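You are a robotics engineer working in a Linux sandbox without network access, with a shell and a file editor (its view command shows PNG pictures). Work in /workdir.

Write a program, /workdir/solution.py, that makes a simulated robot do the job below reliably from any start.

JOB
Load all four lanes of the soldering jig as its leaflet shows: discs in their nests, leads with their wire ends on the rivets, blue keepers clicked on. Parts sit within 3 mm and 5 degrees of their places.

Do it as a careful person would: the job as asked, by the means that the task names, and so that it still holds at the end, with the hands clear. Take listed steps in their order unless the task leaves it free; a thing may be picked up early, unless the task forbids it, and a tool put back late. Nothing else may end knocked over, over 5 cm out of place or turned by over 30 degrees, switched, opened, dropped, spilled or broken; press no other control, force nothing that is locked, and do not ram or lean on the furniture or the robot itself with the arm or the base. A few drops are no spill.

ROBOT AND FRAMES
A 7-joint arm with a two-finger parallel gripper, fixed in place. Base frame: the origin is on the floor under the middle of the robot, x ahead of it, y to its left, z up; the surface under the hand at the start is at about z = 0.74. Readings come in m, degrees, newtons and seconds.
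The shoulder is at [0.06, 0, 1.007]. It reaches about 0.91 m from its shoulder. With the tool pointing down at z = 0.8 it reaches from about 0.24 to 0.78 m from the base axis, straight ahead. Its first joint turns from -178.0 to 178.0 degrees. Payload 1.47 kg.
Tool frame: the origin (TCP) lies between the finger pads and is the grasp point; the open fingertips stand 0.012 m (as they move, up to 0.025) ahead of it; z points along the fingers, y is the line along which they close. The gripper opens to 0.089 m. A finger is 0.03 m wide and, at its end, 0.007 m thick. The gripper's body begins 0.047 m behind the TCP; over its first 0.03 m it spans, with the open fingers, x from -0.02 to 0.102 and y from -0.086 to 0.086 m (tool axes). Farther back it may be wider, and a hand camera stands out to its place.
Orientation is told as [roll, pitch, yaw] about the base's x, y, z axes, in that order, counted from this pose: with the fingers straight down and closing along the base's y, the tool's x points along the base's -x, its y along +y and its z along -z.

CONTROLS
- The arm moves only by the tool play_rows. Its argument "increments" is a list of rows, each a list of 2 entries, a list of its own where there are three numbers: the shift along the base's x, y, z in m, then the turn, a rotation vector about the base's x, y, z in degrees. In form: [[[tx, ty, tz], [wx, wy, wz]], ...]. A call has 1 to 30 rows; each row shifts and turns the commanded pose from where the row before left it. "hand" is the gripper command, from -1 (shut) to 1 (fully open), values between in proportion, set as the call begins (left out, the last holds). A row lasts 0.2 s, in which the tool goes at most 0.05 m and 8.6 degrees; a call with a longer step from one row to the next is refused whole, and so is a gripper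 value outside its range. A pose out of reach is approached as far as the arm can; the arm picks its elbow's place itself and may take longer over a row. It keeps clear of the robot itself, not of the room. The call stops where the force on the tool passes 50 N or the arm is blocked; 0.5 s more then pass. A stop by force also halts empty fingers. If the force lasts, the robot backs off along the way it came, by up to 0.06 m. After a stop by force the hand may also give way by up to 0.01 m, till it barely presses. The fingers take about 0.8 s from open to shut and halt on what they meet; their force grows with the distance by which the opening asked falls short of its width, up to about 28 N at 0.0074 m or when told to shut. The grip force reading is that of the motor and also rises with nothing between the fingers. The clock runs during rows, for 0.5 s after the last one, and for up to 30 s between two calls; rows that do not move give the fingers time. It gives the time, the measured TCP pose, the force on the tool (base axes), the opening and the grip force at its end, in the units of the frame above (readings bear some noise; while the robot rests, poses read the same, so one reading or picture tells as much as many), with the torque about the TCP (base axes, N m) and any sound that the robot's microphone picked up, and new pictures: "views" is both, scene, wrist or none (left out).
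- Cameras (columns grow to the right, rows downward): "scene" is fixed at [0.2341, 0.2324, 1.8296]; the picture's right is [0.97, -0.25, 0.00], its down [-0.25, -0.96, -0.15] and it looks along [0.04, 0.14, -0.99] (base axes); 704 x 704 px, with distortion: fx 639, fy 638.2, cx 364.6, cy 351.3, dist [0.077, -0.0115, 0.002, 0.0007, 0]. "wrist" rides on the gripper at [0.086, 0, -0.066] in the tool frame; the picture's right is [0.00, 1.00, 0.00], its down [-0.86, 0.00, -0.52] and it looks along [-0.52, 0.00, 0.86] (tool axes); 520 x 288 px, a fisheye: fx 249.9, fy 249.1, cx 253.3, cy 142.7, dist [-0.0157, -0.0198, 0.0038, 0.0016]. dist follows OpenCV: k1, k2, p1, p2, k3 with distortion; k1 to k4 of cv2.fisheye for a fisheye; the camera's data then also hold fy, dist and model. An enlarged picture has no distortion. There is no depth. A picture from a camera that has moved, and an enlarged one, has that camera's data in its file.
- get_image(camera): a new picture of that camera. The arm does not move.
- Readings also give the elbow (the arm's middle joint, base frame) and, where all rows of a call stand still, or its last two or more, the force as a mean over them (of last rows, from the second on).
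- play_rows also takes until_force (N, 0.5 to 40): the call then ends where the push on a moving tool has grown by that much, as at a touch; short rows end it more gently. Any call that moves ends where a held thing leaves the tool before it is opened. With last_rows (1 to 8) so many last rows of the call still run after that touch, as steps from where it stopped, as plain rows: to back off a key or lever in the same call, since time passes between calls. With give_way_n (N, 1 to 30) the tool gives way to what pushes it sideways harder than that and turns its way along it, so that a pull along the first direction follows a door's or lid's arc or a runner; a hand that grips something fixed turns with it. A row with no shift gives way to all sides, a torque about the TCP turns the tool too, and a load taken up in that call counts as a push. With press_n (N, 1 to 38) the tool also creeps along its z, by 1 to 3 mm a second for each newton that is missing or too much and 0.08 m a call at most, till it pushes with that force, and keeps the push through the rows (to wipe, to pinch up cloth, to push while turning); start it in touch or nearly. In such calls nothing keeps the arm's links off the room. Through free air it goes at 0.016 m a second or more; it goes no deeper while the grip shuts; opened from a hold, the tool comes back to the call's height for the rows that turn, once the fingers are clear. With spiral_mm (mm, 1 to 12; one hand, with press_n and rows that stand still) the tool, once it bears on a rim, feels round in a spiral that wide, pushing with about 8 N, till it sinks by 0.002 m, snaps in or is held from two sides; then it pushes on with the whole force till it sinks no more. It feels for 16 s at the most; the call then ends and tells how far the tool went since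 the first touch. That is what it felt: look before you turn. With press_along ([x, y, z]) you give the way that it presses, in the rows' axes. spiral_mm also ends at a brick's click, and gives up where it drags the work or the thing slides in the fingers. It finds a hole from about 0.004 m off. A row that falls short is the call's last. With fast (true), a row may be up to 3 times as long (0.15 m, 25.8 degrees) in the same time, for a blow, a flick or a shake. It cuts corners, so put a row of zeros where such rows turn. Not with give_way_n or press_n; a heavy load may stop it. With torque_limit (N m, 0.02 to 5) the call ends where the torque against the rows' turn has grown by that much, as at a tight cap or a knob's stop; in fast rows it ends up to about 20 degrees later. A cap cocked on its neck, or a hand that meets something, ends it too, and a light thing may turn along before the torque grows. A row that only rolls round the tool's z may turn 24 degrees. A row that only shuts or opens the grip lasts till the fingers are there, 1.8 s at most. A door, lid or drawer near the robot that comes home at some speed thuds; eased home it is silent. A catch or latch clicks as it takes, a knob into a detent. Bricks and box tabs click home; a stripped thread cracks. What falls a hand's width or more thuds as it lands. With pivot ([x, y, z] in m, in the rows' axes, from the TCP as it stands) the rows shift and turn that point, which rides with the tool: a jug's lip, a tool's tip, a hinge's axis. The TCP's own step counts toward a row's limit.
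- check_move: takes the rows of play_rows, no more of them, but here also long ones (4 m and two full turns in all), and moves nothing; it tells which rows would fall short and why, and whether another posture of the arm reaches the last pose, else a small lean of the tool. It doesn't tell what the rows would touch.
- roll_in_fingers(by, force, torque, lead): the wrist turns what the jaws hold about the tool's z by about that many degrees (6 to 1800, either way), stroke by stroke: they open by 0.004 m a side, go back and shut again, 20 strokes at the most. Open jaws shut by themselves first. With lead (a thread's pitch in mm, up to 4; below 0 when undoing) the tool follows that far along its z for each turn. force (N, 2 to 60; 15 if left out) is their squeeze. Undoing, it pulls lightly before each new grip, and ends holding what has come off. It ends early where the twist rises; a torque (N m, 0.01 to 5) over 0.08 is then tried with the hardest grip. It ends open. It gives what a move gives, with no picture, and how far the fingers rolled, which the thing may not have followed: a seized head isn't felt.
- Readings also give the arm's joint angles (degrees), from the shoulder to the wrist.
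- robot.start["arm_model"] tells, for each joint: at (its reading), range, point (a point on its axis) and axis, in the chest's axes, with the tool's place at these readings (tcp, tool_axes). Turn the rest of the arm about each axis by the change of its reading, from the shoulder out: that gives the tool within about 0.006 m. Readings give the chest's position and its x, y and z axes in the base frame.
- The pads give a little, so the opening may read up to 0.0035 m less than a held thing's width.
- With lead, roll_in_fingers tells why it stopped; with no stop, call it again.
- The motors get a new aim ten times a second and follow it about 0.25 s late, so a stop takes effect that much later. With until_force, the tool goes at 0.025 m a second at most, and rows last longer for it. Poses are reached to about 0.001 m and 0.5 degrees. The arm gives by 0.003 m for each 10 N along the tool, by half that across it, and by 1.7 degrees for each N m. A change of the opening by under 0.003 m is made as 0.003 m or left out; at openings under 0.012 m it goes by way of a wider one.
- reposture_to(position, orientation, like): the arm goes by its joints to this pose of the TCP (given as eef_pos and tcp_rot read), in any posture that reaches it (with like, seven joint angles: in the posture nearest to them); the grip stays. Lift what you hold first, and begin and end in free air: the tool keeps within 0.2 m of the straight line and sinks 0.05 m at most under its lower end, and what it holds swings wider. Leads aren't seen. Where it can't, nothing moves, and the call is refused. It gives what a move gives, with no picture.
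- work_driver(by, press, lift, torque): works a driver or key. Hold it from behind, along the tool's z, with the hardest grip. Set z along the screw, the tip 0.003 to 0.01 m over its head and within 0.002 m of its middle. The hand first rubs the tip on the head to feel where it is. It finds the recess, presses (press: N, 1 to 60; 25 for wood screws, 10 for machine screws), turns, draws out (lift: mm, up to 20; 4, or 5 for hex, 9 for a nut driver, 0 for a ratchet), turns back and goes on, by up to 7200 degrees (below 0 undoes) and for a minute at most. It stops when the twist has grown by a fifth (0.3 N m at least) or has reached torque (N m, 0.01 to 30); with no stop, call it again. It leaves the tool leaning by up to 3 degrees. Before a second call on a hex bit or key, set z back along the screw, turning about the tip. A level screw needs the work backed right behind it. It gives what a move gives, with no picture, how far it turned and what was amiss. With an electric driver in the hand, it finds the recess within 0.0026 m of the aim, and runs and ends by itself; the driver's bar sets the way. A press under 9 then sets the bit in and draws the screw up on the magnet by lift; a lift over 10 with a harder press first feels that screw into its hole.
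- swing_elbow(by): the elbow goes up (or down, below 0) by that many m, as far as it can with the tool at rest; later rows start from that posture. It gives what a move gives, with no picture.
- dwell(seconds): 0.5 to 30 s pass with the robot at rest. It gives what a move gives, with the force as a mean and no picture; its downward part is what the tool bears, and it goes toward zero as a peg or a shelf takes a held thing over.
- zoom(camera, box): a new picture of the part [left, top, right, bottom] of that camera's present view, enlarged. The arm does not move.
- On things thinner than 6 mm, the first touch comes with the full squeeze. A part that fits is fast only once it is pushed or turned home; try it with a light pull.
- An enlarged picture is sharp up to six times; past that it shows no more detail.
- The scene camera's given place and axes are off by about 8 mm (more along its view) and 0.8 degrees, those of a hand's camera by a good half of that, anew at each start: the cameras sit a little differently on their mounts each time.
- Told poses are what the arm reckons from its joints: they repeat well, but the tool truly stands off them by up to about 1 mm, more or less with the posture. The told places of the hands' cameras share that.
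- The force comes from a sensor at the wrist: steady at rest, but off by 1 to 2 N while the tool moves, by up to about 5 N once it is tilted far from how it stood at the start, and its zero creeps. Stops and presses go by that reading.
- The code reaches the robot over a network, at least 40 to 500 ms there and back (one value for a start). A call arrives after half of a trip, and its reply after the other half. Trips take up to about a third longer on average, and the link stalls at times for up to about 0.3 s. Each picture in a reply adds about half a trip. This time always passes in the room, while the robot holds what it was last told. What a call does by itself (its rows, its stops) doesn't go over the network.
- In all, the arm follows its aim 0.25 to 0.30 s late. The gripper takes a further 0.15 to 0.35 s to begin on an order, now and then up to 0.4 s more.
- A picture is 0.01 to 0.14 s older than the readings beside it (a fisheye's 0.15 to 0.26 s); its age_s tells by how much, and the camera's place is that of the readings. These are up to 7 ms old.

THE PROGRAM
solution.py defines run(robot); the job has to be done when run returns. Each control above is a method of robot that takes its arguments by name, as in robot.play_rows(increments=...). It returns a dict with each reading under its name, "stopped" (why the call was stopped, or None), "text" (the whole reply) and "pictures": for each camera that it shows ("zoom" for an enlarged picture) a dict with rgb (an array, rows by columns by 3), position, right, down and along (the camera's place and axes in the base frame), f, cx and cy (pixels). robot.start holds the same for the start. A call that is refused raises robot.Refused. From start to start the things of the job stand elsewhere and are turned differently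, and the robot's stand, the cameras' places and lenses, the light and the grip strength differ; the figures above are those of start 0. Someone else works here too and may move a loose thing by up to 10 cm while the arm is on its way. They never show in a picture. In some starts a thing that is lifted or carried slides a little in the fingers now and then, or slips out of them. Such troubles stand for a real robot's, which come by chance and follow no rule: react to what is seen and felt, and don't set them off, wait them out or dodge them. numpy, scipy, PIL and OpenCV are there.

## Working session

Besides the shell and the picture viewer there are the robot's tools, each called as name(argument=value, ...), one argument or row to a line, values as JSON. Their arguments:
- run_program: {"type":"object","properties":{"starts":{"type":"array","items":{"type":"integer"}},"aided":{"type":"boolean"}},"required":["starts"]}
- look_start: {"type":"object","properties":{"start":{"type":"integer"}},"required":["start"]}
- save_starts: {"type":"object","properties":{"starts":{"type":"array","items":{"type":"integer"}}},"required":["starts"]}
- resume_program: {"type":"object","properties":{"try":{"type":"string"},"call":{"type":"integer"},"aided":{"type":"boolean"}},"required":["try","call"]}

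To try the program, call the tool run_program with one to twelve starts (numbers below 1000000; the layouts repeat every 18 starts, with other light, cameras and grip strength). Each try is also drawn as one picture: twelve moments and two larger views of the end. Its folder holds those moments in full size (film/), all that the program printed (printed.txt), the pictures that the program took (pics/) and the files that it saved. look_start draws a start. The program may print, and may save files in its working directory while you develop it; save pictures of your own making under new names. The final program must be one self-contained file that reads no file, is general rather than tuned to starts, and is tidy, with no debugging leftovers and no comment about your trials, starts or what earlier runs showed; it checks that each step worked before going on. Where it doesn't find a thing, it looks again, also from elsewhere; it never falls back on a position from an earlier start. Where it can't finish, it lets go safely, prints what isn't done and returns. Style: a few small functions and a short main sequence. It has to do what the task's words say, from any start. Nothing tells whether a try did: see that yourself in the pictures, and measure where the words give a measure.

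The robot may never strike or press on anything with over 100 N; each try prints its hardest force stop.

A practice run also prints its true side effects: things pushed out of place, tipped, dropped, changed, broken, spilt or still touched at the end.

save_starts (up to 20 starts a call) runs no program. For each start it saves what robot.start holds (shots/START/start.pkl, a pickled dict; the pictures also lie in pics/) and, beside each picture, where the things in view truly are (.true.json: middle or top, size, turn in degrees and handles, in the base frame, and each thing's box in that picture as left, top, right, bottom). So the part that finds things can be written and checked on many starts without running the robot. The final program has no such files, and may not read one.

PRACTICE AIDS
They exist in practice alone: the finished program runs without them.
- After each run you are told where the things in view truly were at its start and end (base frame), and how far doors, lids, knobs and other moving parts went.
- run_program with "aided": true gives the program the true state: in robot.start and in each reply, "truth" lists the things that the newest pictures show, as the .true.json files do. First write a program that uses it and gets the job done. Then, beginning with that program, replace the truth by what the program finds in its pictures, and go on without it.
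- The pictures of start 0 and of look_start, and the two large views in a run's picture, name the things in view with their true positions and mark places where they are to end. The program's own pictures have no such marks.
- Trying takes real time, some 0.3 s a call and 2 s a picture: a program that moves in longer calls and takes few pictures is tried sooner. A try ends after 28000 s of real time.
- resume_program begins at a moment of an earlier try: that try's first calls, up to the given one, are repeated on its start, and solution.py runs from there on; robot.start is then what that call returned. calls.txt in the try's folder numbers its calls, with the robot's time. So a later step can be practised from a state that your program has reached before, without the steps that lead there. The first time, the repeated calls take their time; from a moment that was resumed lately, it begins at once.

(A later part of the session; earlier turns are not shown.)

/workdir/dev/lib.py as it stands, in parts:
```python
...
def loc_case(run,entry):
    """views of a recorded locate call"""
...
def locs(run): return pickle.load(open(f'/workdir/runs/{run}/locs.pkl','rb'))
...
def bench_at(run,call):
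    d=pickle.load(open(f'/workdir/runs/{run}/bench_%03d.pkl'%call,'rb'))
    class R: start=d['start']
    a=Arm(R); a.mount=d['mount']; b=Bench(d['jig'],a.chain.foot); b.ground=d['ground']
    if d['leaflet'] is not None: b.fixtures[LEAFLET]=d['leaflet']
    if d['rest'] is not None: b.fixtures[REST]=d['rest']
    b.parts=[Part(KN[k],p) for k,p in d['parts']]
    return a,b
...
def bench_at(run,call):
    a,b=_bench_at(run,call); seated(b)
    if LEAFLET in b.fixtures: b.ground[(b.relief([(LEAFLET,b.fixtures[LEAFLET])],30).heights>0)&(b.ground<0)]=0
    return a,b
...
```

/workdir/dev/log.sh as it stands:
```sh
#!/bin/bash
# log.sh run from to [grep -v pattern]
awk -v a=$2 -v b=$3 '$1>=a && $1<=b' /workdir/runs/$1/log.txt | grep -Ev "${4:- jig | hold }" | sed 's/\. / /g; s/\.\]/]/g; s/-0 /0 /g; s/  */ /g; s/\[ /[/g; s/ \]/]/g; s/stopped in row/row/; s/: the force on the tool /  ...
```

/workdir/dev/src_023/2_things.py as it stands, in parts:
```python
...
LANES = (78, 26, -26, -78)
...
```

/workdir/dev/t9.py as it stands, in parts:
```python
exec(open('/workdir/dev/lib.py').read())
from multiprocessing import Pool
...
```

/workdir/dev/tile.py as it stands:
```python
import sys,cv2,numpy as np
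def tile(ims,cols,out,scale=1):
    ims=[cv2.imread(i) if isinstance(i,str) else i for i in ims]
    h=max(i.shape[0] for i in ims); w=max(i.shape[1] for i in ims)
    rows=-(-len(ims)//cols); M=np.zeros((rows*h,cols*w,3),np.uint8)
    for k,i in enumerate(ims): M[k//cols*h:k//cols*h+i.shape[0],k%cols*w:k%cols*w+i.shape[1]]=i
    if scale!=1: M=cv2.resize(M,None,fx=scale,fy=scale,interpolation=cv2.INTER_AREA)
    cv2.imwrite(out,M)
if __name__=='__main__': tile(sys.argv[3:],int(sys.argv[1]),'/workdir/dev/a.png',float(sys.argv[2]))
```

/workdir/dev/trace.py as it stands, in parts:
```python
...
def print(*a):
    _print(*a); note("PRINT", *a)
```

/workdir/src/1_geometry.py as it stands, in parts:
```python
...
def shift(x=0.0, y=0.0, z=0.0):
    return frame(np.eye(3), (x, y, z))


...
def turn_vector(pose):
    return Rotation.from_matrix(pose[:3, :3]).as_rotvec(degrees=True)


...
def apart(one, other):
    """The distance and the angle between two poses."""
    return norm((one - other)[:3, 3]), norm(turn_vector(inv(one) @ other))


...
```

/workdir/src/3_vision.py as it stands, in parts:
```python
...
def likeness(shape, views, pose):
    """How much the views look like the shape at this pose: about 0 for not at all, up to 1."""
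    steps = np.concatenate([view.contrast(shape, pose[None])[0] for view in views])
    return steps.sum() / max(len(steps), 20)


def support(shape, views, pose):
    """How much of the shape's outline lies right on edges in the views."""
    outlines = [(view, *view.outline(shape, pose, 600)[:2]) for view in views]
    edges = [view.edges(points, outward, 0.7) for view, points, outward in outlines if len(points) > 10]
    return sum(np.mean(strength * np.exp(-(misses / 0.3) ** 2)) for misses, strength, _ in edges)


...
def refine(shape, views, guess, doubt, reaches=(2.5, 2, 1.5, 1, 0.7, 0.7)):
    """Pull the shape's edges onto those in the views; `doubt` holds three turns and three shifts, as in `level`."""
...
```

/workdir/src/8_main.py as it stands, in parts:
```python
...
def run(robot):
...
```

```bash
cd /workdir; export OMP_NUM_THREADS=1 OPENBLAS_NUM_THREADS=1; dev/log.sh 025_start123 280 470 " stock |call" | sed 's/pick \[.*from/from/' | cut -c1-110 | head -36; cat > dev/t11.py <<'E'
exec(open('/workdir/dev/lib.py').read())
from multiprocessing import Pool
def one(run):
    out=[]; a,b=bench_at(run,24)
    for e in locs(run):
        if e['exp'] and e['kind']=='lead' and min(apart(e['exp'][0],b.jig@shift(-185,y,30))[0] for y in LANES)<.1:
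            V=loc_case(run,e); r=refine(LEAD.shape,V,e['exp'][0],LEAD.usual[0]); mid=shift(*LEAD.shape.middle)
            f=lambda p:'%s %s l%.2f s%.2f'%((inv(e['exp'][0]@mid)@p@mid)[:3,3].round(1),turn_vector(inv(e['exp'][0])@p).round(1),likeness(LEAD.shape,V,p),support(LEAD.shape,V,p))
            bad=lambda p:apart(p@mid,e['exp'][0]@mid)[0]>2.5 or apart(p,e['exp'][0])[1]>4
            out.append('%s %d found %s | refined %s'%(run[9:],e['call'],f(e['pose']),f(r)) if bad(e['pose']) or bad(r) else '')
    return out
runs=[r.split('/')[-1] for r in sorted(glob.glob('/workdir/runs/02[345]_start*')) if not r.endswith('109')]
with Pool(2) as P: R=sum(P.map(one,runs),[])
print(len(R)); print(re.sub(r'\. |  +',' ','\n'.join(filter(None,R))))
E
python3 dev/t11.py
```

```text
 282.7 lower -1.0 0.0 [-1.5 -1.1 -0.9]
 293.1 examine #172 lead [0.5 -0.5 0.3] [0 0.1 0.2] tilt 0 like 0.66
 293.1 jig [0.3 -0.3 -0.1] [0 0 -0]
 293.1 seat [0.2 0.1 0.3] [0 0.1 0.2]
 303.7 examine #178 lead [-1.3 1 -0.9] [0 0.3 -0.1] tilt 0 like 0.63
 303.7 jig [-1.3 -0.8 -0.2] [0 0 0]
 303.7 MOVE lead c0.1 o14 lane -26 t0>0 from [-168 208 26] to [-185 -25]
 315.0 picked w 9.2 [0.4 0 -0.1] [0.1 0.3 0.1]
 318.3 steady [0 0.1 0] [0 0 -0.1] 0.48 slid [-1 0 -0.2] [0 0.6 -0.1] 0.54
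 318.3 hold #186 [0 0.1 0] [0 0 -0.1] w 9.2
 318.3 jig [0 0 -0.2] [-0.1 0 0]
 321.9 lower 0.0 0.0 [0.2 0.8 11.6]
 326.2 lower -1.0 0.0 [-1.6 -0.5 10.3]
 330.5 lower 1.5 0.0 [1.8 -0.5 10.5]
 335.1 lower -3.0 0.0 [-3.6 -0.3 10.6]
 339.4 lower 3.0 0.0 [3.5 0 10.8]
 344.0 lower -4.5 0.0 [-5 -0.7 9.7]
 348.7 lower 4.5 0.0 [5.1 -0.3 8.8]
 350.0 PRINT Setback: the lead did not go into its place.
 369.1 SURVEY #221 LllkkkkDDDDl
 383.3 examine #227 lead [2.3 -0.7 0.1] [0 0 0.3] tilt 1 like 0.57
 383.3 jig [0 0 0] [0 0 0]
 383.3 MOVE lead c0.1 o14 lane -26 t1>0 from [45 381 10] to [-185 -25]
 395.6 picked w 9.2 [-0.4 0 -0.5] [0 0 0.3]
 407.6 steady [0 -0.4 0] [0 0 0.2] 0.57 slid [-1.6 -0.2 -0.4] [0 0.9 0.1] 0.54
 407.6 hold #236 [0 -0.4 0] [0 0 0.2] w 9.2
 407.6 jig [-0.2 -0.2 -0.1] [0 0 0]
 412.1 lower 0.0 0.0 [0 -0.5 0.1]
 422.5 examine #247 lead [0.3 0 0.8] [0 0.1 0] tilt 0 like 0.69
 422.5 jig [0.2 0 0] [0 0 0]
 422.5 seat [0.1 0 0.6] [0 0.2 0]
 432.9 examine #253 lead [1.3 -0.1 0.7] [0 0 -0.1] tilt 1 like 0.59
 432.9 jig [-1.4 0.1 -0.1] [0 0.1 0]
 432.9 MOVE lead c0.7 o14 lane 26 t1>0 from [106 165 10] to [-184 25]
 445.9 picked w 9.2 [-0.2 0 -0.5] [-0.1 -0.1 -0.4]
 454.3 steady [0 0.9 0] [0 0 -0.7] 0.57 slid [-1 0.9 0.7] [0 1.9 -0.7] 0.55multiprocessing.pool.RemoteTraceback: 
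"""
Traceback (most recent call last):
  File "/workdir/dev/t11.py", line 4, in one
    out=[]; a,b=bench_at(run,24)
                ~~~~~~~~^^^^^^^^
  File "<string>", line 106, in bench_at
  File "<string>", line 78, in bench_at
FileNotFoundError: [Errno 2] No such file or directory: '/workdir/runs/023_start105/bench_024.pkl'
"""

The above exception was the direct cause of the following exception:

Traceback (most recent call last):
  File "/workdir/dev/t11.py", line 13, in <module>
    with Pool(2) as P: R=sum(P.map(one,runs),[])
                             ~~~~~^^^^^^^^^^
FileNotFoundError: [Errno 2] No such file or directory: '/workdir/runs/023_start105/bench_024.pkl'
```

```bash
cd /workdir && ls && ls src dev && wc -l src/*.py && cat dev/build.sh
```

```text
__pycache__
dev
pics
runs
shots
solution.py
src
start0
dev:
M4.npy
a.png
b.png
ba1.py
base.py
bench0.pkl
bench1.pkl
bench10.pkl
bench11.pkl
bench12.pkl
bench13.pkl
bench14.pkl
bench15.pkl
bench16.pkl
bench17.pkl
bench2.pkl
bench3.pkl
bench4.pkl
bench5.pkl
bench6.pkl
bench7.pkl
bench8.pkl
bench9.pkl
build.sh
cache.py
cal.pkl
calls.py
ctx.sh
drops.py
e1.py
e2.py
e3.py
final_truth.py
geo.py
geo2.py
grip_view.py
holds.py
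hook.py
j2.py
joints.py
k1.py
k2.py
leadcases.pkl
lib.py
log.sh
lowers.py
m0.png
m1.png
m2.png
m3.png
m4.png
mont.py
mv.sh
p1.py
p2.py
p3.py
p4.py
q1.py
q10.py
q2.py
q3.py
q4.py
q5.py
q6.py
q7.py
q8.py
q9.py
r1.py
r10.py
r11.py
r12.py
r2.py
r3.py
r4.py
r5.py
r6.py
r7.py
r8.py
r9.py
ref_disc.png
ref_keeper.png
ref_lead.png
refs_disc.pkl
refs_keeper.pkl
refs_lead.pkl
reloc.py
s1.py
s2.py
s3.py
s4.py
s5.py
s6.py
s7.py
save_bench.py
scatter.py
sheet.py
showshots.py
src_016
src_018
src_019
src_020
src_023
src_old
stats.py
stats2.py
sub.py
t0.py
t1.py
t10.py
t11.py
t2.py
t3.pkl
t3.py
t4.py
t5.pkl
t5.py
t6.py
t7.py
t8.py
t9.py
t_post.py
tile.py
trace.py
v0.py
v1.py
v2.py
v3.py
v4.py
v4b.py
v5.py
v6.py
v7.py
vis.py

src:
1_geometry.py
2_things.py
3_vision.py
4_arm.py
5_kinds.py
6_bench.py
7_plan.py
8_main.py
  180 src/1_geometry.py
   90 src/2_things.py
  249 src/3_vision.py
  189 src/4_arm.py
  178 src/5_kinds.py
  265 src/6_bench.py
  217 src/7_plan.py
  217 src/8_main.py
 1585 total
#!/bin/bash
# build.sh [extra.py ...]  : development build (with recorder)
cd /workdir; cat src/[1-9]_*.py "$@" dev/hook.py > solution.py; python3 -m py_compile solution.py && wc -l solution.py
```

```bash
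cd /workdir && cat src/8_*.py
```

```text
# ---------------------------------------------------------------- handling the parts

def jig_as_seen(bench, views):
    """The jig's pose as close views show it; since both err alike, a part in these views is measured against this."""
    poses = [refine(JIG, views, bench.jig @ shift(y=side), (0.1, 0.1, 0.2, 1, 1, 0.4), (2, 1.5, 1, 0.7))
             for side in (0, 1.8, -1.8)]
    return max(poses, key=lambda pose: support(JIG, views, pose))


def pick(arm, bench, move):
    part, tool = move.part, move.part.pose @ move.grasp.pose
    arm.grip(move.opening)
    arm.travel(shift(z=22) @ tool, bench.terrain(1, but=part))
    if not arm.follow([tool], step=5, until_force=4) and arm.pose[2, 3] > tool[2, 3] + 1.5:
        raise Trouble(f"the fingers met something on their way to the {part.kind.name}")
    arm.grip(0)
    hold = inv(arm.pose) @ part.pose
    if abs(arm.opening - move.grasp.width) > 2 or not arm.follow([shift(z=20) @ arm.aim], step=5, until_force=12):
        arm.grip(move.opening)
        raise Trouble(f"the {part.kind.name} could not be lifted cleanly")
    arm.load, arm.hold = part, shift(y=-(hold @ move.grasp.pose)[1, 3]) @ hold


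def measure_hold(arm, bench, goal):
    """See how the part sits in the fingers; gives the view."""
    kind = arm.load.kind
    view = arm.look(surroundings(kind.shape, [arm.pose @ arm.hold, goal], 10))
    guess = view.tool @ arm.hold
    spot = level(guess, place(inv(arm.hold), (0, 0, fingertip(arm.opening) - 4)))
    steady = refine(kind.shape, [view], guess, kind.steady)
    slid = fit(kind.shape, [view], spot, kind.slide, [inv(spot) @ guess])
    pose = slid if likeness(kind.shape, [view], slid) > 1.5 * likeness(kind.shape, [view], steady) else steady
    note("  steady", _pp(steady, guess), "%.2f" % likeness(kind.shape, [view], steady), "slid", _pp(slid, guess), "%.2f" % likeness(kind.shape, [view], slid))
    if likeness(kind.shape, [view], pose) < 0.25:
        raise Trouble(f"the {kind.name} has turned in the fingers")
    arm.hold = inv(view.tool) @ pose
    view.covers += [(kind.shape, pose), *bench.things(but=arm.load)]
    return view


def lower(arm, tool):
    """Bring the held part down until it touches."""
    arm.go([shift(z=17) @ tool] * 2, step=5)
    arm.follow([shift(z=-2) @ tool], step=2.5, until_force=3)


def insert(arm, seat):
    """Feel the held part into its seat, each time at the nearest place not yet tried; a keeper round about its pins."""
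    kind = arm.load.kind
    low, high = np.array(kind.leeway)
    nudges = sorted(product(*map(np.arange, low, high + 0.1, (0.5, 0.5))), key=lambda xy: norm(xy - (low + high) / 2))
    too_high = (seat @ inv(arm.hold))[2, 3] + kind.tolerance + 1.2
    for _ in range(12):
        lower(arm, seat @ shift(*nudges[0]) @ inv(arm.hold))
        met = np.clip((inv(seat) @ arm.pose @ arm.hold)[:2, 3], low, high)
        note("  lower", nudges[0][0], nudges[0][1], (inv(seat) @ arm.pose @ arm.hold)[:3, 3])
        if kind is KEEPER and arm.pose[2, 3] > too_high:
            arm.wait(5, press_n=12, spiral_mm=3)
            note("  spiral", (inv(seat) @ arm.pose @ arm.hold)[:3, 3])
        if arm.pose[2, 3] < too_high:
            return
        arm.go([shift(z=6) @ arm.aim], step=5)
        if not (nudges := [nudge for nudge in nudges if norm(nudge - met) > kind.catch]):
            break
    raise Trouble(f"the {kind.name} did not go into its place")


def put(arm, bench, move):
    part, terrain = move.part, bench.terrain(1, but=move.part)
    arm.travel(shift(z=20) @ move.goal @ inv(arm.hold), terrain, gently=True)
    if move.lane is None:
        lower(arm, move.goal @ inv(arm.hold))
    else:
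        view = measure_hold(arm, bench, move.goal)
        tool = move.goal @ inv(arm.hold)
        if terrain.gap(place(tool, hand_cloud(move.grasp.width, move.opening))) < -3 or arm.chain.solve(tool) is None:
            raise Trouble(f"the {part.kind.name} has slid too far in the fingers")
        insert(arm, jig_as_seen(bench, [view]) @ inv(bench.jig) @ move.goal)
    arm.load, part.pose = None, move.settled
    arm.grip(move.opening)
    arm.follow([shift(z=25) @ arm.aim], step=12)


def click_on(arm, bench, seat):
    """Press on a keeper's knob with the shut fingers; tells whether it was heard to click or is felt to be down."""
    terrain, top = bench.terrain(1), seat @ shift(z=KNOB_TOP + fingertip(0))
    arm.grip(0)
    tools = sorted((top @ turn("z", end) @ DOWN for end in (0, 180)), key=lambda pose: abs(arm.chain.polar(pose)[5]))
    tool = next((pose for pose in tools if arm.route(shift(z=10) @ pose, terrain)), tools[0])
    arm.travel(shift(z=10) @ tool, terrain)
    arm.follow([shift(z=-3) @ tool], step=4, until_force=4)
    note("  touch %.1f" % (arm.pose - tool)[2, 3], arm.reading["ft_force"])
    arm.wait(8, press_n=32)
    note("  press %.1f" % (arm.pose - tool)[2, 3], arm.reading["ft_force"])
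    home = "snap" in str(arm.reading.get("heard")) or abs(arm.pose[2, 3] - tool[2, 3] + 1) < 1.8
    arm.follow([shift(z=25) @ tool], step=12)
    return home


def secure(arm, bench, part, views):
    """Tells whether a part that was just examined sits in a lane; if so, a keeper is clicked on, and the lane noted."""
    kind, jig = part.kind, jig_as_seen(bench, views)
    middle = shift(*kind.shape.middle)
    for lane, seat in product(bench.empty_lanes(kind), kind.seats):
        seat = shift(y=lane) @ seat
        off, askew = apart(part.pose @ middle, jig @ seat @ middle)
        if off < 20 and askew < 90: note(" seat", _pp(part.pose @ middle, jig @ seat @ middle))
        if off < kind.tolerance and askew < 4 and (kind is not KEEPER or click_on(arm, bench, jig @ seat)):
            part.pose, part.lane = bench.jig @ seat, lane
            return True
    return False


def stroke(arm, bench, move):
    """Press lightly on a part with the shut fingertips and draw them along, so that it slides or rolls."""
    part, start = move.part, move.part.pose @ move.grasp.pose
    arm.grip(0)
    arm.travel(shift(z=20) @ start, bench.terrain(1, but=part))
    if arm.follow([shift(z=-4) @ start], step=4, until_force=3):
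        raise Trouble(f"the fingertips did not meet the {part.kind.name}")
    lightly = dict(press_n=4, press_along=[0, 0, -1])
    arm.wait(5, **lightly)
    note("  stroke touch %.1f" % (arm.pose - start)[2, 3], arm.reading["ft_force"])
    hand, height = inv(part.pose) @ arm.aim, arm.pose[2, 3]
    for pose in move.way:
        arm.follow([pose @ hand], step=3.5, **lightly)
        if arm.pose[2, 3] < height - 5 or norm(arm.reading["ft_force"]) > 15:
            raise Trouble(f"the {part.kind.name} did not follow the fingertips")
    note("  stroke end", (arm.pose - start)[:3, 3], arm.reading["ft_force"])
    part.pose = move.settled
    arm.follow([shift(z=35) @ arm.aim], step=8)
    arm.grip(50)


def advance(arm, bench, kind):
    """Make one move towards filling the lanes with this kind of part, after a close look at the part."""
    idea = plan(arm, bench, kind, bench.loose())
    part = idea.part if idea else min(bench.loose(kind), key=lambda part: part.tries, default=None)
    if part is None:
        raise Trouble(f"no loose {kind.name} was found")
    views = examine(arm, bench, part, idea and idea.grasp)
    if part.kind is kind and secure(arm, bench, part, views):
        return
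    move = plan(arm, bench, kind, [part])
    part.tries += 1
    if not move:
        raise Trouble(f"the {part.kind.name} cannot be taken")
    bench.misses.append(part.pose @ move.grasp.pose)
    if move.way:
        return stroke(arm, bench, move)
    pick(arm, bench, move)
    bench.misses.pop()
    put(arm, bench, move)
    if move.lane and not secure(arm, bench, part, examine(arm, bench, part, move.grasp)):
        raise Trouble(f"the {kind.name} does not sit in its place")


def let_go(arm, bench):
    """Set down what the fingers still hold, on the bare table if that can be reached, and rise."""
    part = arm.load
    if part:
        grasp, part.pose = Grasp(inv(arm.hold), arm.opening, 0), arm.pose @ arm.hold
        with suppress(Trouble, arm.robot.Refused):
            if move := Planner(arm, bench, part, *FITS[0]).aside([grasp]):
                arm.travel(shift(z=25) @ move.goal @ grasp.pose, bench.terrain(1, but=part), gently=True)
        with suppress(Trouble, arm.robot.Refused):
            arm.follow([shift(z=-80) @ arm.aim], step=5, until_force=3)
            arm.load = None
            arm.grip(arm.opening + 14)
    with suppress(Trouble, arm.robot.Refused):
        arm.follow([shift(z=40) @ arm.aim], step=15)


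def inspect(arm, bench):
    """See from close by that nothing which could be knocked out of its seat has been."""
    for part in [part for part in bench.parts if part.lane and part.kind is not KEEPER]:
        if part.kind is DISC or part.lane in bench.empty_lanes(KEEPER):
            part.lane = None
            for part.tries in range(2):
                if part.lane is None:
                    secure(arm, bench, part, examine(arm, bench, part))
            if part.lane is None:
                raise Trouble(f"a {part.kind.name} has been knocked out of its place")


def load_lanes(arm, bench):
    """Load kind after kind, looking over the table after each kind and after each trouble, until all is in place."""
    kind, setbacks, troubled = DISC, 0, False
    for _ in range(40):
        try:
            survey(arm, bench)
            if troubled and not bench.empty_lanes(kind):
                inspect(arm, bench)
                troubled = False
            if not (kind := bench.next_kind()):
                return
            for _ in range(12):
                if bench.empty_lanes(kind):
                    advance(arm, bench, kind)
                    setbacks = 0
        except (Trouble, arm.robot.Refused) as trouble:
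            print(f"Setback: {trouble}.")
            let_go(arm, bench)
            setbacks, troubled = setbacks + 1, True
            if setbacks == 8:
                return


def run(robot):
    arm = Arm(robot)
    try:
        bench = calibrate(arm, *find_jig(arm))
    except (Trouble, robot.Refused) as trouble:
        return print(f"Nothing is loaded: {trouble}.")
    load_lanes(arm, bench)
    missing = [f"{len(bench.empty_lanes(kind))} {kind.name}(s)" for kind in KINDS if bench.empty_lanes(kind)]
    print(f"Not loaded: {', '.join(missing)}." if missing else "All four lanes are loaded.")
```

```bash
cd /workdir && cat src/1_*.py src/2_*.py src/3_*.py
```

```text
"""Load the four lanes of the soldering jig: first the discs, then the leads, then the keepers.

Lengths are in millimetres, angles in degrees, and poses are 4x4 matrices in the base frame.
Everything is found with the wrist camera by fitting solid models of the things to its pictures.
"""
from contextlib import suppress
from dataclasses import dataclass
from functools import cached_property, lru_cache
from itertools import accumulate, islice, product

import cv2
import numpy as np
from numpy.linalg import inv, norm
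from scipy.optimize import least_squares
from scipy.spatial import ConvexHull
from scipy.spatial.transform import Rotation

RANDOM = np.random.default_rng(0)


class Trouble(Exception):
    """A step did not work out."""


# ---------------------------------------------------------------- geometry

def frame(axes, origin):
    pose = np.zeros(np.shape(axes)[:-2] + (4, 4))
    pose[..., :3, :3], pose[..., :3, 3], pose[..., 3, 3] = axes, origin, 1
    return pose


def shift(x=0.0, y=0.0, z=0.0):
    return frame(np.eye(3), (x, y, z))


def screw(turn_vector, origin=(0, 0, 0)):
    return frame(Rotation.from_rotvec(turn_vector, degrees=True).as_matrix(), origin)


def turn(axis, angle):
    return screw(np.eye(3)["xyz".index(axis)] * angle)


def turn_vector(pose):
    return Rotation.from_matrix(pose[:3, :3]).as_rotvec(degrees=True)


def between(start, end, share):
    change = inv(start) @ end
    return start @ screw(share * turn_vector(change), share * change[:3, 3])


def apart(one, other):
    """The distance and the angle between two poses."""
    return norm((one - other)[:3, 3]), norm(turn_vector(inv(one) @ other))


def place(pose, points):
    """The points carried by a pose, or by each of a stack of poses."""
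    moved = np.asarray(points) @ np.swapaxes(pose[..., :3, :3], -1, -2)
    return moved + (pose[:3, 3] if pose.ndim == 2 else pose[..., None, :3, 3])


def unit(vectors):
    return vectors / np.maximum(norm(vectors, axis=-1, keepdims=True), 1e-9)


def bearing(vector):
    return np.degrees(np.arctan2(vector[1], vector[0]))


def wrap(angle):
    return (angle + 180) % 360 - 180


def tilt(direction):
    return np.degrees(np.arctan2(norm(direction[:2]), direction[2]))


def level(pose, point=(0, 0, 0)):
    """An upright frame at a point of the pose, turned as the pose is when seen from above."""
    heading = bearing(pose[:3, 0]) if abs(pose[2, 0]) < 0.7 else bearing(pose[:3, 1]) - 90
    return shift(*place(pose, point)) @ turn("z", heading)


def upright_turn(direction):
    """The shortest turn that brings a direction to the vertical."""
    return unit(np.cross(direction, (0, 0, 1)) + (1e-9, 0, 0)) * tilt(direction)


def spread_out(reach, step):
    """Evenly spaced values from -reach to reach, the small ones first."""
    return sorted(np.arange(-(reach // step), reach // step + 1) * step, key=abs)


def box(xs, ys, zs):
    return np.array(list(product(xs, ys, zs)), float)


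def drum(x, y, rings, sides=20):
    """An upright solid of revolution through (radius, height) rings."""
    angles = np.arange(sides) * 2 * np.pi / sides
    return np.array([(x + r * np.cos(a), y + r * np.sin(a), z) for r, z in rings for a in angles])


def rod(start, end, radius, sides=8):
    along = np.subtract(end, start)
    across = unit(np.cross((0, 0, 1), along))
    pose = frame(np.c_[across, np.cross(unit(along), across), unit(along)], start)
    return place(pose, drum(0, 0, [(radius, 0), (radius, norm(along))], sides))


def mirrored(*solids):
    return [points * (1, side, 1) for points in solids for side in (1, -1)]


class Shape:
    """A union of convex solids, given as (tint, list of point sets) groups."""

    def __init__(self, *groups, grain=2.0):
        self.grain = grain
        self.hulls = [ConvexHull(points) for _, solids in groups for points in solids]
        self.tints = np.array([tint for tint, solids in groups for _ in solids], np.float32)
        self.corners = np.vstack([hull.points for hull in self.hulls])
        self.extremes = np.insert(self.corners[ConvexHull(self.corners).vertices], 3, 1, axis=1).T
        self.middle = (self.corners.min(0) + self.corners.max(0)) / 2
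        self.centres = np.array([(hull.min_bound + hull.max_bound) / 2 for hull in self.hulls])
        self.radii = np.array([norm(hull.max_bound - hull.min_bound) / 2 for hull in self.hulls])
        planes = [np.unique(hull.equations.round(5), axis=0) for hull in self.hulls]
        self.planes = np.array([np.resize(p, (max(map(len, planes)), 4)) for p in planes])
        edges = [(k, hull.points[np.delete(hull.simplices[a], i)], hull.equations[[a, b], :3])
                 for k, hull in enumerate(self.hulls) for (a, i), b in np.ndenumerate(hull.neighbors)
                 if a < b and hull.equations[a, :3] @ hull.equations[b, :3] < 0.9999]
        self.owners, self.ends, self.faces = map(np.array, zip(*edges))
        self.sharp = (self.faces[:, 0] * self.faces[:, 1]).sum(1) < 0.8

    @cached_property
    def cloud(self):
        """Points all over the surface, about one grain apart."""
        patches = []
        for a, b, c in np.vstack([hull.points[hull.simplices] for hull in self.hulls]):
            u, v = np.meshgrid(*(np.linspace(0, 1, int(1.5 * norm(p - a) / self.grain) + 2) for p in (b, c)))
            patches.append((a + u[..., None] * (b - a) + v[..., None] * (c - a))[u + v <= 1])
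        points = np.vstack(patches)
        _, first = np.unique(np.round(points / self.grain) @ (1e8, 1e4, 1), return_index=True)
        return np.vstack([self.corners, points[first]])

    def hides(self, points, eye, owners=None):
        """Which of the points are out of the eye's sight, the solids they lie on aside."""
        rays, offsets = unit(eye - points), self.centres - eye
        near = (offsets ** 2).sum(1) - (rays @ offsets.T) ** 2 < self.radii ** 2
        if owners is not None:
            near[np.arange(len(points)), owners] = False
        which, solid = np.nonzero(near)
        planes = self.planes[solid]
        height = np.einsum("pfc,pc->pf", planes[..., :3], points[which]) + planes[..., 3] + 0.05
        climb = np.einsum("pfc,pc->pf", planes[..., :3], rays[which])
        crossing = -height / np.where(abs(climb) < 1e-9, 1e-9, climb)
        enter = np.where(climb <= -1e-9, crossing, 0).max(1, initial=0)
        leave = np.where(climb > -1e-9, crossing, np.inf).min(1, initial=np.inf)
        blocked = enter < np.minimum(leave, norm(eye - points[which], axis=1))
        return np.isin(np.arange(len(points)), which[blocked])

    def outline(self, eye, spacing):
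        """Points on the edges that face the eye, `spacing` radians apart: (points, outward, owners, on rim)."""
        facing = np.einsum("efc,ec->ef", self.faces, eye - self.ends[:, 0]) > 0
        rim = facing[:, 0] != facing[:, 1]
        edges = np.flatnonzero(rim | facing.all(1) & self.sharp)
        across = np.cross(unit(self.ends[edges, 0] - eye), unit(self.ends[edges, 1] - eye))
        lengths = norm(across, axis=1)
        marks = np.arange(spacing / 2, lengths.sum(), spacing)
        index = np.searchsorted(lengths.cumsum(), marks)
        share = ((lengths.cumsum()[index] - marks) / lengths[index])[:, None]
        edges, across = edges[index], unit(across[index])
        points = self.ends[edges, 0] * share + self.ends[edges, 1] * (1 - share)
        outward = across * np.where((across * self.faces[edges].sum(1)).sum(1) < 0, -1, 1)[:, None]
        return points, outward, self.owners[edges], rim[edges]


# ---------------------------------------------------------------- the things

# A tint tells how a solid stands out from what is around it: in log brightness, redness, blueness, or just anyhow.
PLAIN, BLACK, BLUE, RED = (0, 0, 0, 0), (-2, 0, 0.5, 0), (0, -0.7, 1.4, 0), (0, 2, 0, 0)
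BROWN, COPPER, STEEL, GREY = (0, 3, 0, 0), (2, 2, 0, 0), (0, -1.5, 3, 0), (-1.5, -1.2, 1.4, 0)
GREEN, SHINY, SLEEVE = (-1, -1, 0, 0), (0, 0, 1.5, 2.5), (0, 0, 3, 0)

LANES = (78, 26, -26, -78)
PLATE_TOP = 10
KNOB_TOP = 20.8
RED_WIRE = ((210, 1.8, 0), (238, 5.2, 0), (256, 7.5, 0), (266.3, 8, 0)), ((0, 2.7, 0), (-8, 2.7, 0), (-17.8, 8.55, 0))


def notch(xs, inner, outer, floor, top, bevel=(2.5, 3.55)):
    """Two bevelled cheeks and the floor between them."""
    cheek = np.vstack([box(xs, (inner, outer), (8, top - bevel[1])), box(xs, (inner + bevel[0], outer), (top,))])
    return mirrored(cheek) + [box(xs, (-inner, inner), (8, floor))]


def jig_shape():
    """Origin on the table under the middle of the saddles, x towards the nests."""
    guide = np.vstack([box((13.2, 16.9), (-5, 5), (22, 26.4)), box((14.8, 16.9), (-5, 5), (28,))])
    lane = [drum(85, 0, [(17, 10), (17, 22)]), box((-227, -215), (-15, 15), (10, 26.5)),
            *(place(shift(85) @ turn("z", angle), guide) for angle in (42, -42, 138, -138)),
            *notch((98.6, 102.8), 2.85, 6.25, 22, 34.8, (1.7, 2.35)), *notch((-7, 7), 5.05, 18, 25.5, 35),
            *notch((-182.2, -176), 5.4, 13, 25.4, 34), *notch((-192.8, -187.7), 5.4, 13, 25.4, 34),
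            *mirrored(drum(0, 12.5, [(2, 35), (2, 43.9), (1, 45)], 12))]
    return Shape((BROWN, [box((-234.5, 112.6), (-111.8, 111.8), (0.2, PLATE_TOP - 0.2))]),
                 (STEEL, [points + (0, y, 0) for y in LANES for points in lane]))


def rest_shape():
    """Origin on the table under the middle, x along the leads; it has room for its ribs either way round."""
    ribs = [box((side * near, side * far), (-82, 82), (8, 28)) for side in (1, -1) for near, far in ((48, 58), (102, 115))]
    return Shape((BROWN, [box((-117.5, 117.5), (-85, 85), (0, 8))]), (PLAIN, ribs))


def disc_shape():
    """Origin in the middle of the underside, x towards the T."""
    stem = shift(13.6, 0, 6.4) @ turn("y", 20.4)
    return Shape((BLACK, [drum(0, 0, [(9.3, 0), (12.8, 4), (12.8, 6)])]),
                 (COPPER, mirrored(*(drum(x, y, [(1.85, 6), (1.85, 6.6)], 8) for x, y in ((-0.8, 8), (-5.7, 5.6))),
                                   drum(-0.7, 5.85, [(2.3, -0.1), (2.3, 0)], 8))),
                 ((1, 0, 0, 0), [box((5.7, 13.6), (-2.35, 2.35), (6, 6.76))]),
                 (SHINY, [place(stem, box((-0.38, 0.38), (-2.35, 2.35), (0, 12.2))),
                              place(stem, box((-0.38, 0.38), (-14, 14), (12.2, 15.5)))]))


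def lead_shape():
    """Origin in the grommet, x towards the wire ends, the red wire at +y."""
    def wire(*points):
        return [rod(a, b, 1.35) for a, b in zip(points, points[1:])]

    red = wire(*RED_WIRE[0]) + wire(*RED_WIRE[1])
    green = wire((210, 0.4, 1.6), (238, -2.9, 0), (261.4, -5.8, 0)) + wire((0, 0, 0), (-17.8, 0, 0))
    grommet = place(turn("y", 90), drum(0, 0, [(8.9, -2.25), (10.1, -0.9), (10.1, 0.9), (8.9, 2.25)]))
    return Shape((GREY, [rod((10, 0, 0), (210.4, 0, 0), 4.5, 16), rod((0, 0, 0), (10, 0, 0), 4.9, 16)]),
                 (BLACK, [grommet]), (RED, red), (GREEN, green + [points * (1, -1, 1) for points in red]),
                 (SLEEVE, [rod((-17.8, y, 0), (-44.9, y, 0), 3.2, 12) for y in (-8.55, 0, 8.55)]))


def keeper_shape():
    """Origin in the middle of the underside, z towards the knob, the holes along y."""
    return Shape((BLUE, [box((-6.9, 6.9), (-17.9, 17.9), (0.1, 8.9)), box((-6.75, 6.75), (-7.8, 7.8), (8.9, KNOB_TOP))]),
                 (PLAIN, mirrored(drum(0, 12.5, [(2.4, 0), (2.4, 9)], 12))))


def fingertip(opening):
    """How far the fingertips stand ahead of the TCP."""
    return np.sqrt(55 ** 2 - (opening / 2 - 9) ** 2) - 30


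@lru_cache(maxsize=None)
def fingers(opening):
    half, tip = opening / 2, fingertip(opening)
    links = np.vstack([box((-15, 15), (half + 2, half + 17), (tip - 37,)),
                       box((-18, 18), (5, 56 + 0.35 * opening), (-50,))])
    return Shape((PLAIN, mirrored(box((-15, 15), (half, half + 7), (tip - 40, tip)), links,
                                  box((-7.5, 7.5), (half + 7, half + 13), (tip - 40, tip - 12)))), grain=4)


# The gripper's body, the box on its back, the camera and the wrist, all a little oversize.
HAND = Shape((PLAIN, [box((-39, 39), (-56, 56), (-150, -45)), box((-60, -33), (-30, 30), (-132, -84)),
                      box((39, 115), (-25, 25), (-115, -53)), drum(0, 0, [(52, -150), (52, -300)], 12)]), grain=10)
JIG, REST = jig_shape(), rest_shape()
COLUMN = Shape((PLAIN, [drum(0, 0, [(95, 0), (95, 350)])]), grain=3)
# The leaflet is a tent, here with room to spare; its origin is the middle of its front foot, x away from the reader.
LEAFLET = Shape((PLAIN, [np.vstack([box((-2, 200), (-222, 222), (0,)), box((84, 110), (-222, 222), (280,))])]), grain=3)


# ---------------------------------------------------------------- fitting models to pictures

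def camera_pose(picture):
    axes = Rotation.from_matrix(np.c_[picture["right"], picture["down"], picture["along"]]).as_matrix()
    return frame(axes, 1000 * np.array(picture["position"]))


def sample(image, pixels):
    return cv2.remap(image, pixels.astype(np.float32), None, cv2.INTER_LINEAR, borderMode=cv2.BORDER_REPLICATE)


class View:
    """An enlarged wrist picture, with the pose of its camera and the (shape, pose) pairs that stand in the way."""

    def __init__(self, picture, tool, mount, opening):
        self.tool, self.camera = tool, tool @ mount
        self.focal, self.centre = picture["f"], np.array([picture["cx"], picture["cy"]])
        self.covers = [(fingers(round(opening)), tool)]
        rgb = cv2.GaussianBlur(picture["rgb"].astype(np.float32), (0, 0), 1.0)
        red, green, blue = cv2.split(np.log(rgb + 6))
        self.colour = cv2.merge([(red + green + blue) / 3, red - green, blue - green])
        self.tone = np.sqrt(rgb / 255)

    @property
    def eye(self):
        return self.camera[:3, 3]

    def project(self, points):
        local = (points - self.eye) @ self.camera[:3, :3]
        return local[..., :2] / np.maximum(local[..., 2:], 1) * self.focal + self.centre

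    def shows(self, points, covers=()):
        pixels = self.project(points)
        shown = ((pixels > 3) & (pixels < len(self.tone) - 4)).all(1)
        for shape, pose in (*self.covers, *covers):
            shown[shown] = ~shape.hides(place(inv(pose), points[shown]), place(inv(pose), self.eye))
        return shown

    def outline(self, shape, pose, count):
        """Roughly `count` points on those of the shape's edges that are in sight: (points, outward, tints)."""
        eye = place(inv(pose), self.eye)
        span = min(norm(np.ptp(shape.corners, axis=0)) / norm(eye - shape.middle), len(self.tone) / self.focal)
        points, outward, owners, rim = shape.outline(eye, 8 * span / count)
        keep = self.shows(place(pose, points))
        keep[keep] = ~shape.hides(points[keep], eye, owners[keep])
        return place(pose, points[keep]), outward[keep] @ pose[:3, :3].T, (shape.tints[owners] * rim[:, None])[keep]

    def contrast(self, shape, poses):
        """How well the colours step across the outline at each of its points, for each of a stack of like poses."""
        points, outward, tints = self.outline(shape, poses[0], 200)
        points, outward, tints = (values[tints.any(1)] for values in (points, outward, tints))
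        if len(points) == 0:
            return np.zeros((len(poses), 0))
        step = self.project(points + outward) - self.project(points)
        step += 1.2 * unit(step)
        pixels = self.project(place(poses @ inv(poses[0]), points))
        change = sample(self.colour, pixels - 0.5 * step) - sample(self.colour, pixels + step)
        return np.clip(np.einsum("npc,pc->np", np.dstack([change, norm(change, axis=2)]), tints), -0.5, 1)

    def edges(self, points, outward, reach):
        """For each point the way out to the likeliest edge within `reach`, its strength, and pixels per mm."""
        pixels = self.project(points)
        step = self.project(points + outward) - pixels
        scale = norm(step, axis=1)
        width = int(np.clip(reach * np.median(scale), 2, 25))
        offsets = np.arange(-width - 2, width + 3)
        profile = sample(self.tone, pixels[:, None] + offsets[:, None] * unit(step)[:, None])
        slope = norm(profile[:, 2:] - profile[:, :-2], axis=2)
        trio, offsets = np.stack([slope[:, :-2], slope[:, 1:-1], slope[:, 2:]]), offsets[2:-2]
        merit = (trio.argmax(0) == 1) * np.sqrt(trio[1]) * np.exp(-1.5 * (offsets / width) ** 2)
        before, peak, after = trio[:, np.arange(len(points)), merit.argmax(1)]
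        fraction = np.clip(0.5 * (before - after) / np.minimum(before - 2 * peak + after, -1e-6), -0.5, 0.5)
        strength = np.clip((peak - 0.02) / 0.06, 0, 1) * merit.any(1)
        return (offsets[merit.argmax(1)] + fraction) / scale, strength, scale


def likeness(shape, views, pose):
    """How much the views look like the shape at this pose: about 0 for not at all, up to 1."""
    steps = np.concatenate([view.contrast(shape, pose[None])[0] for view in views])
    return steps.sum() / max(len(steps), 20)


def support(shape, views, pose):
    """How much of the shape's outline lies right on edges in the views."""
    outlines = [(view, *view.outline(shape, pose, 600)[:2]) for view in views]
    edges = [view.edges(points, outward, 0.7) for view, points, outward in outlines if len(points) > 10]
    return sum(np.mean(strength * np.exp(-(misses / 0.3) ** 2)) for misses, strength, _ in edges)


def search(shape, views, spot, posture, doubt, count, floor):
    """Try the shape in a posture at frames around an upright one; gives the best score, its frame and the posture.

    `doubt` tells how far off the frame may be: three turns and three shifts; what rises or sinks does so along
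    the first view's line of sight.
    """
    sight = place(inv(spot), views[0].eye)
    trials = RANDOM.normal(size=(count, 6)) * doubt
    trials[0] = 0
    bottoms = ((spot @ screw(trials[:, :3]) @ posture)[:, 2] @ shape.extremes).min(1)
    trials[:, 5] = np.maximum(trials[:, 5], floor - bottoms)
    trials[:, 2:5] += np.c_[-trials[:, 1] * sight[1], trials[:, 5:] * sight[:2]] / sight[2]
    spots = spot @ screw(trials[:, :3], trials[:, 3:])
    scores = sum(view.contrast(shape, spots @ posture).sum(1) for view in views)
    return scores.max(), spots[scores.argmax()], posture


def refine(shape, views, guess, doubt, reaches=(2.5, 2, 1.5, 1, 0.7, 0.7)):
    """Pull the shape's edges onto those in the views; `doubt` holds three turns and three shifts, as in `level`."""
    origin = level(guess, shape.middle)
    change, pose, prior = np.zeros(6), guess, np.diag(1 / (np.square(doubt) + 1e-8))
    for reach in reaches:
        found = []
        for view in views:
            points, outward, _ = view.outline(shape, pose, 600)
            if len(points) > 10:
                lever, normal = place(inv(origin), points), outward @ origin[:3, :3]
                found.append((np.c_[np.radians(np.cross(lever, normal)), normal], *view.edges(points, outward, reach)))
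        if not found:
            break
        slopes, misses, strength, scale = map(np.concatenate, zip(*found))
        step = np.zeros(6)
        for _ in range(5):
            left = (misses - slopes @ step) / np.maximum(reach / 3, 0.6 / scale)
            weights = strength / (1 + left ** 2) ** 1.5 * np.minimum(scale, 5) ** 2 * 200 / len(misses)
            step = np.linalg.solve(slopes.T * weights @ slopes + prior, slopes.T * weights @ misses - prior @ change)
        change += step
        pose = origin @ screw(change[:3], change[3:]) @ inv(origin) @ guess
    return pose


def fit(shape, views, spot, doubt, postures=(np.eye(4),), floor=0):
    """The pose above a floor that explains the views best, out of the postures around an upright frame."""
    best = [(0, spot, posture) for posture in postures]
    for spread, kept in ((1, 8), (0.7, 4), (0.4, 2), (0.2, 1)):
        count, reach = max(2000 // len(best), 150), spread * np.array(doubt)
        found = [search(shape, views, near, posture, reach, count, floor) for _, near, posture in best]
        best = sorted(found, key=lambda entry: -entry[0])[:max(kept, kept * len(postures) // 160)]
    return refine(shape, views, best[0][1] @ best[0][2], doubt)


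# ---------------------------------------------------------------- the table from above

class Chart:
    """The table top from above, as layers of brightness and of kinds of colour."""
    CELL, SIZE = 2, 560

    def __init__(self, views, origin, covers=()):
        self.origin, self.shares = origin, []
        steps = (np.arange(self.SIZE) - self.SIZE // 2) * self.CELL
        self.points = place(origin, np.dstack([*np.meshgrid(steps, steps), np.zeros((self.SIZE, self.SIZE))]))
        colour, seen = np.zeros((self.SIZE, self.SIZE, 3), np.float32), np.zeros((self.SIZE, self.SIZE), bool)
        for view in views:
            shown = np.uint8(view.shows(self.points.reshape(-1, 3), covers)).reshape(seen.shape)
            fresh = (cv2.erode(shown, np.ones((11, 11))) > 0) & ~seen
            colour[fresh] = sample(view.colour, view.project(self.points))[fresh]
            seen |= fresh
            self.shares.append((view.eye, fresh))
        central = colour[seen & (norm(self.points - origin[:3, 3], axis=2) < 260)]
        counts, reds, blues = np.histogram2d(*central[:, 1:].T, bins=100, range=[(-1, 1), (-1, 1)])
        row, column = np.unravel_index(cv2.GaussianBlur(counts, (0, 0), 1).argmax(), counts.shape)
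        light, red, blue = cv2.split(colour - np.float32([central[:, 0].mean(), reds[row] + 0.01, blues[column] + 0.01]))
        table = seen & (abs(red) < 0.055) & (abs(blue) < 0.09) & (light > -0.3)
        broad = cv2.morphologyEx(np.uint8(table), cv2.MORPH_OPEN, np.ones((15, 15)))
        _, patches, sizes, _ = cv2.connectedComponentsWithStats(broad)
        broad *= sizes[patches, cv2.CC_STAT_AREA] > 1500
        self.top = seen & (cv2.fillConvexPoly(broad, cv2.convexHull(cv2.findNonZero(broad)), 1) > 0)
        plain = cv2.morphologyEx(light + (2 * red - blue) / 3, cv2.MORPH_OPEN, np.ones((5, 5)))  # reds without glints
        layers = dict(light=light, plain=plain, table=table, other=~table, red=np.clip(red - 0.3, 0, 0.5),
                      brown=(red > 0.2) & (blue > -0.6), grey=(blue > 0.09) & (abs(red - 0.03) < 0.17),
                      blue=(blue > 0.45) & (blue + red > 0.1) & (red < 0))
        self.layers = {name: np.float32(layer * self.top) for name, layer in layers.items()}

    def cells(self, points):
        return np.int32(np.round(place(inv(self.origin), points)[..., :2] / self.CELL) + self.SIZE // 2)

    def erase(self, shape, pose, names=("other", "red", "brown", "grey", "blue")):
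        """Blank out what a thing covers."""
        for eye, share in self.shares:
            kept = np.ones(share.shape, np.uint8)
            for rays in (place(pose, hull.points) - eye for hull in shape.hulls):
                outline = cv2.convexHull(self.cells(eye + rays * (self.origin[2, 3] - eye[2]) / rays[:, 2:]))
                cv2.polylines(cv2.fillConvexPoly(kept, outline, 0), [outline], True, 0, 3)
            for name in names:
                self.layers[name] *= kept | ~share

    def find(self, template, step, count=1, length=0):
        """The best places of a template, which scores above 0 by the layers' means over rectangles."""
        middle, size = (self.SIZE // 2,) * 2, (self.SIZE,) * 2
        best, angles = np.zeros(size, np.float32), np.zeros(size)
        for angle in range(0, 360, step):
            warp = cv2.getRotationMatrix2D(middle, angle, 1)
            turned = lru_cache(lambda name: cv2.warpAffine(self.layers[name], warp, size))

            def mean(name, x, y, long, wide):
                blurred = cv2.blur(turned(name), (long // self.CELL | 1, wide // self.CELL | 1))
                return np.roll(blurred, (-round(y / self.CELL), -round(x / self.CELL)), (0, 1))

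            score = cv2.warpAffine(template(mean), warp, size, flags=cv2.INTER_LINEAR | cv2.WARP_INVERSE_MAP)
            angles[score > best] = angle
            best = np.maximum(best, score)
        found = []
        while len(found) < count and best.max() > 0:
            cell = np.unravel_index(best.argmax(), size)
            found.append(frame(self.origin[:3, :3], self.points[cell]) @ turn("z", angles[cell]))
            ends = self.cells(place(found[-1], [(-length, 0, 0), (length, 0, 0)]))
            cv2.line(best, *ends.tolist(), 0, (20 if length else 40) // self.CELL)
        return found


def plate_score(mean, x, long, wide):
    """A brown rectangle with no brown just outside it."""
    outside = sum(mean("brown", x + side * (long + 10) / 2, 0, 8, wide) + mean("brown", x, side * (wide + 10) / 2, long, 8)
                  for side in (1, -1))
    return mean("brown", x, 0, long, wide) - outside / 8


def jig_score(mean):
    steel = mean("grey", 87, 0, 24, 180) + mean("grey", 0, 0, 12, 190) + mean("grey", -221, 0, 10, 180)
    return plate_score(mean, -61, 347, 224) + steel / 3 - 0.85


def rest_score(mean):
    return plate_score(mean, 0, 235, 170) - 0.45


def leaflet_score(mean):
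    ends = mean("table", 0, 235, 20, 30) + mean("table", 0, -235, 20, 30)
    return np.minimum(mean("grey", 7, 0, 10, 420), mean("table", -9, 0, 10, 420) + 0.2) + ends / 6 - 0.9


def lead_score(mean):
    """A grey line with the sleeves at one end and the red wire at the other, about the middle of the sheath."""
    line = mean("grey", 0, 0, 200, 4) - np.maximum(mean("grey", 0, 12, 200, 4), mean("grey", 0, -12, 200, 4))
    ends = mean("grey", -138, 0, 24, 20) - mean("grey", 140, 0, 40, 20) + 4 * mean("red", 140, 0, 40, 20)
    return np.minimum(line, 0.4 - 2 * mean("light", 0, 0, 200, 4)) + np.minimum(ends, 1) / 4 - 0.5


def disc_score(mean):
    """A grey spot that is darker than what is around it, or any spot with bare table around it."""
    around = [(19, 0), (-19, 0), (0, 19), (0, -19)]
    darker = np.median([mean("plain", x, y, 6, 6) for x, y in around], axis=0) - mean("plain", 0, 0, 18, 18)
    apart = mean("other", 0, 0, 18, 18) - np.median([mean("other", x, y, 6, 6) for x, y in around], axis=0)
    return np.maximum(np.minimum(darker, 2 * mean("grey", 0, 0, 18, 18)) - 0.2, 2 * apart - 1.2)


def keeper_score(mean):
    return mean("blue", 0, 0, 18, 18) - 0.5 * mean("blue", 0, 0, 60, 60) - 0.35
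```

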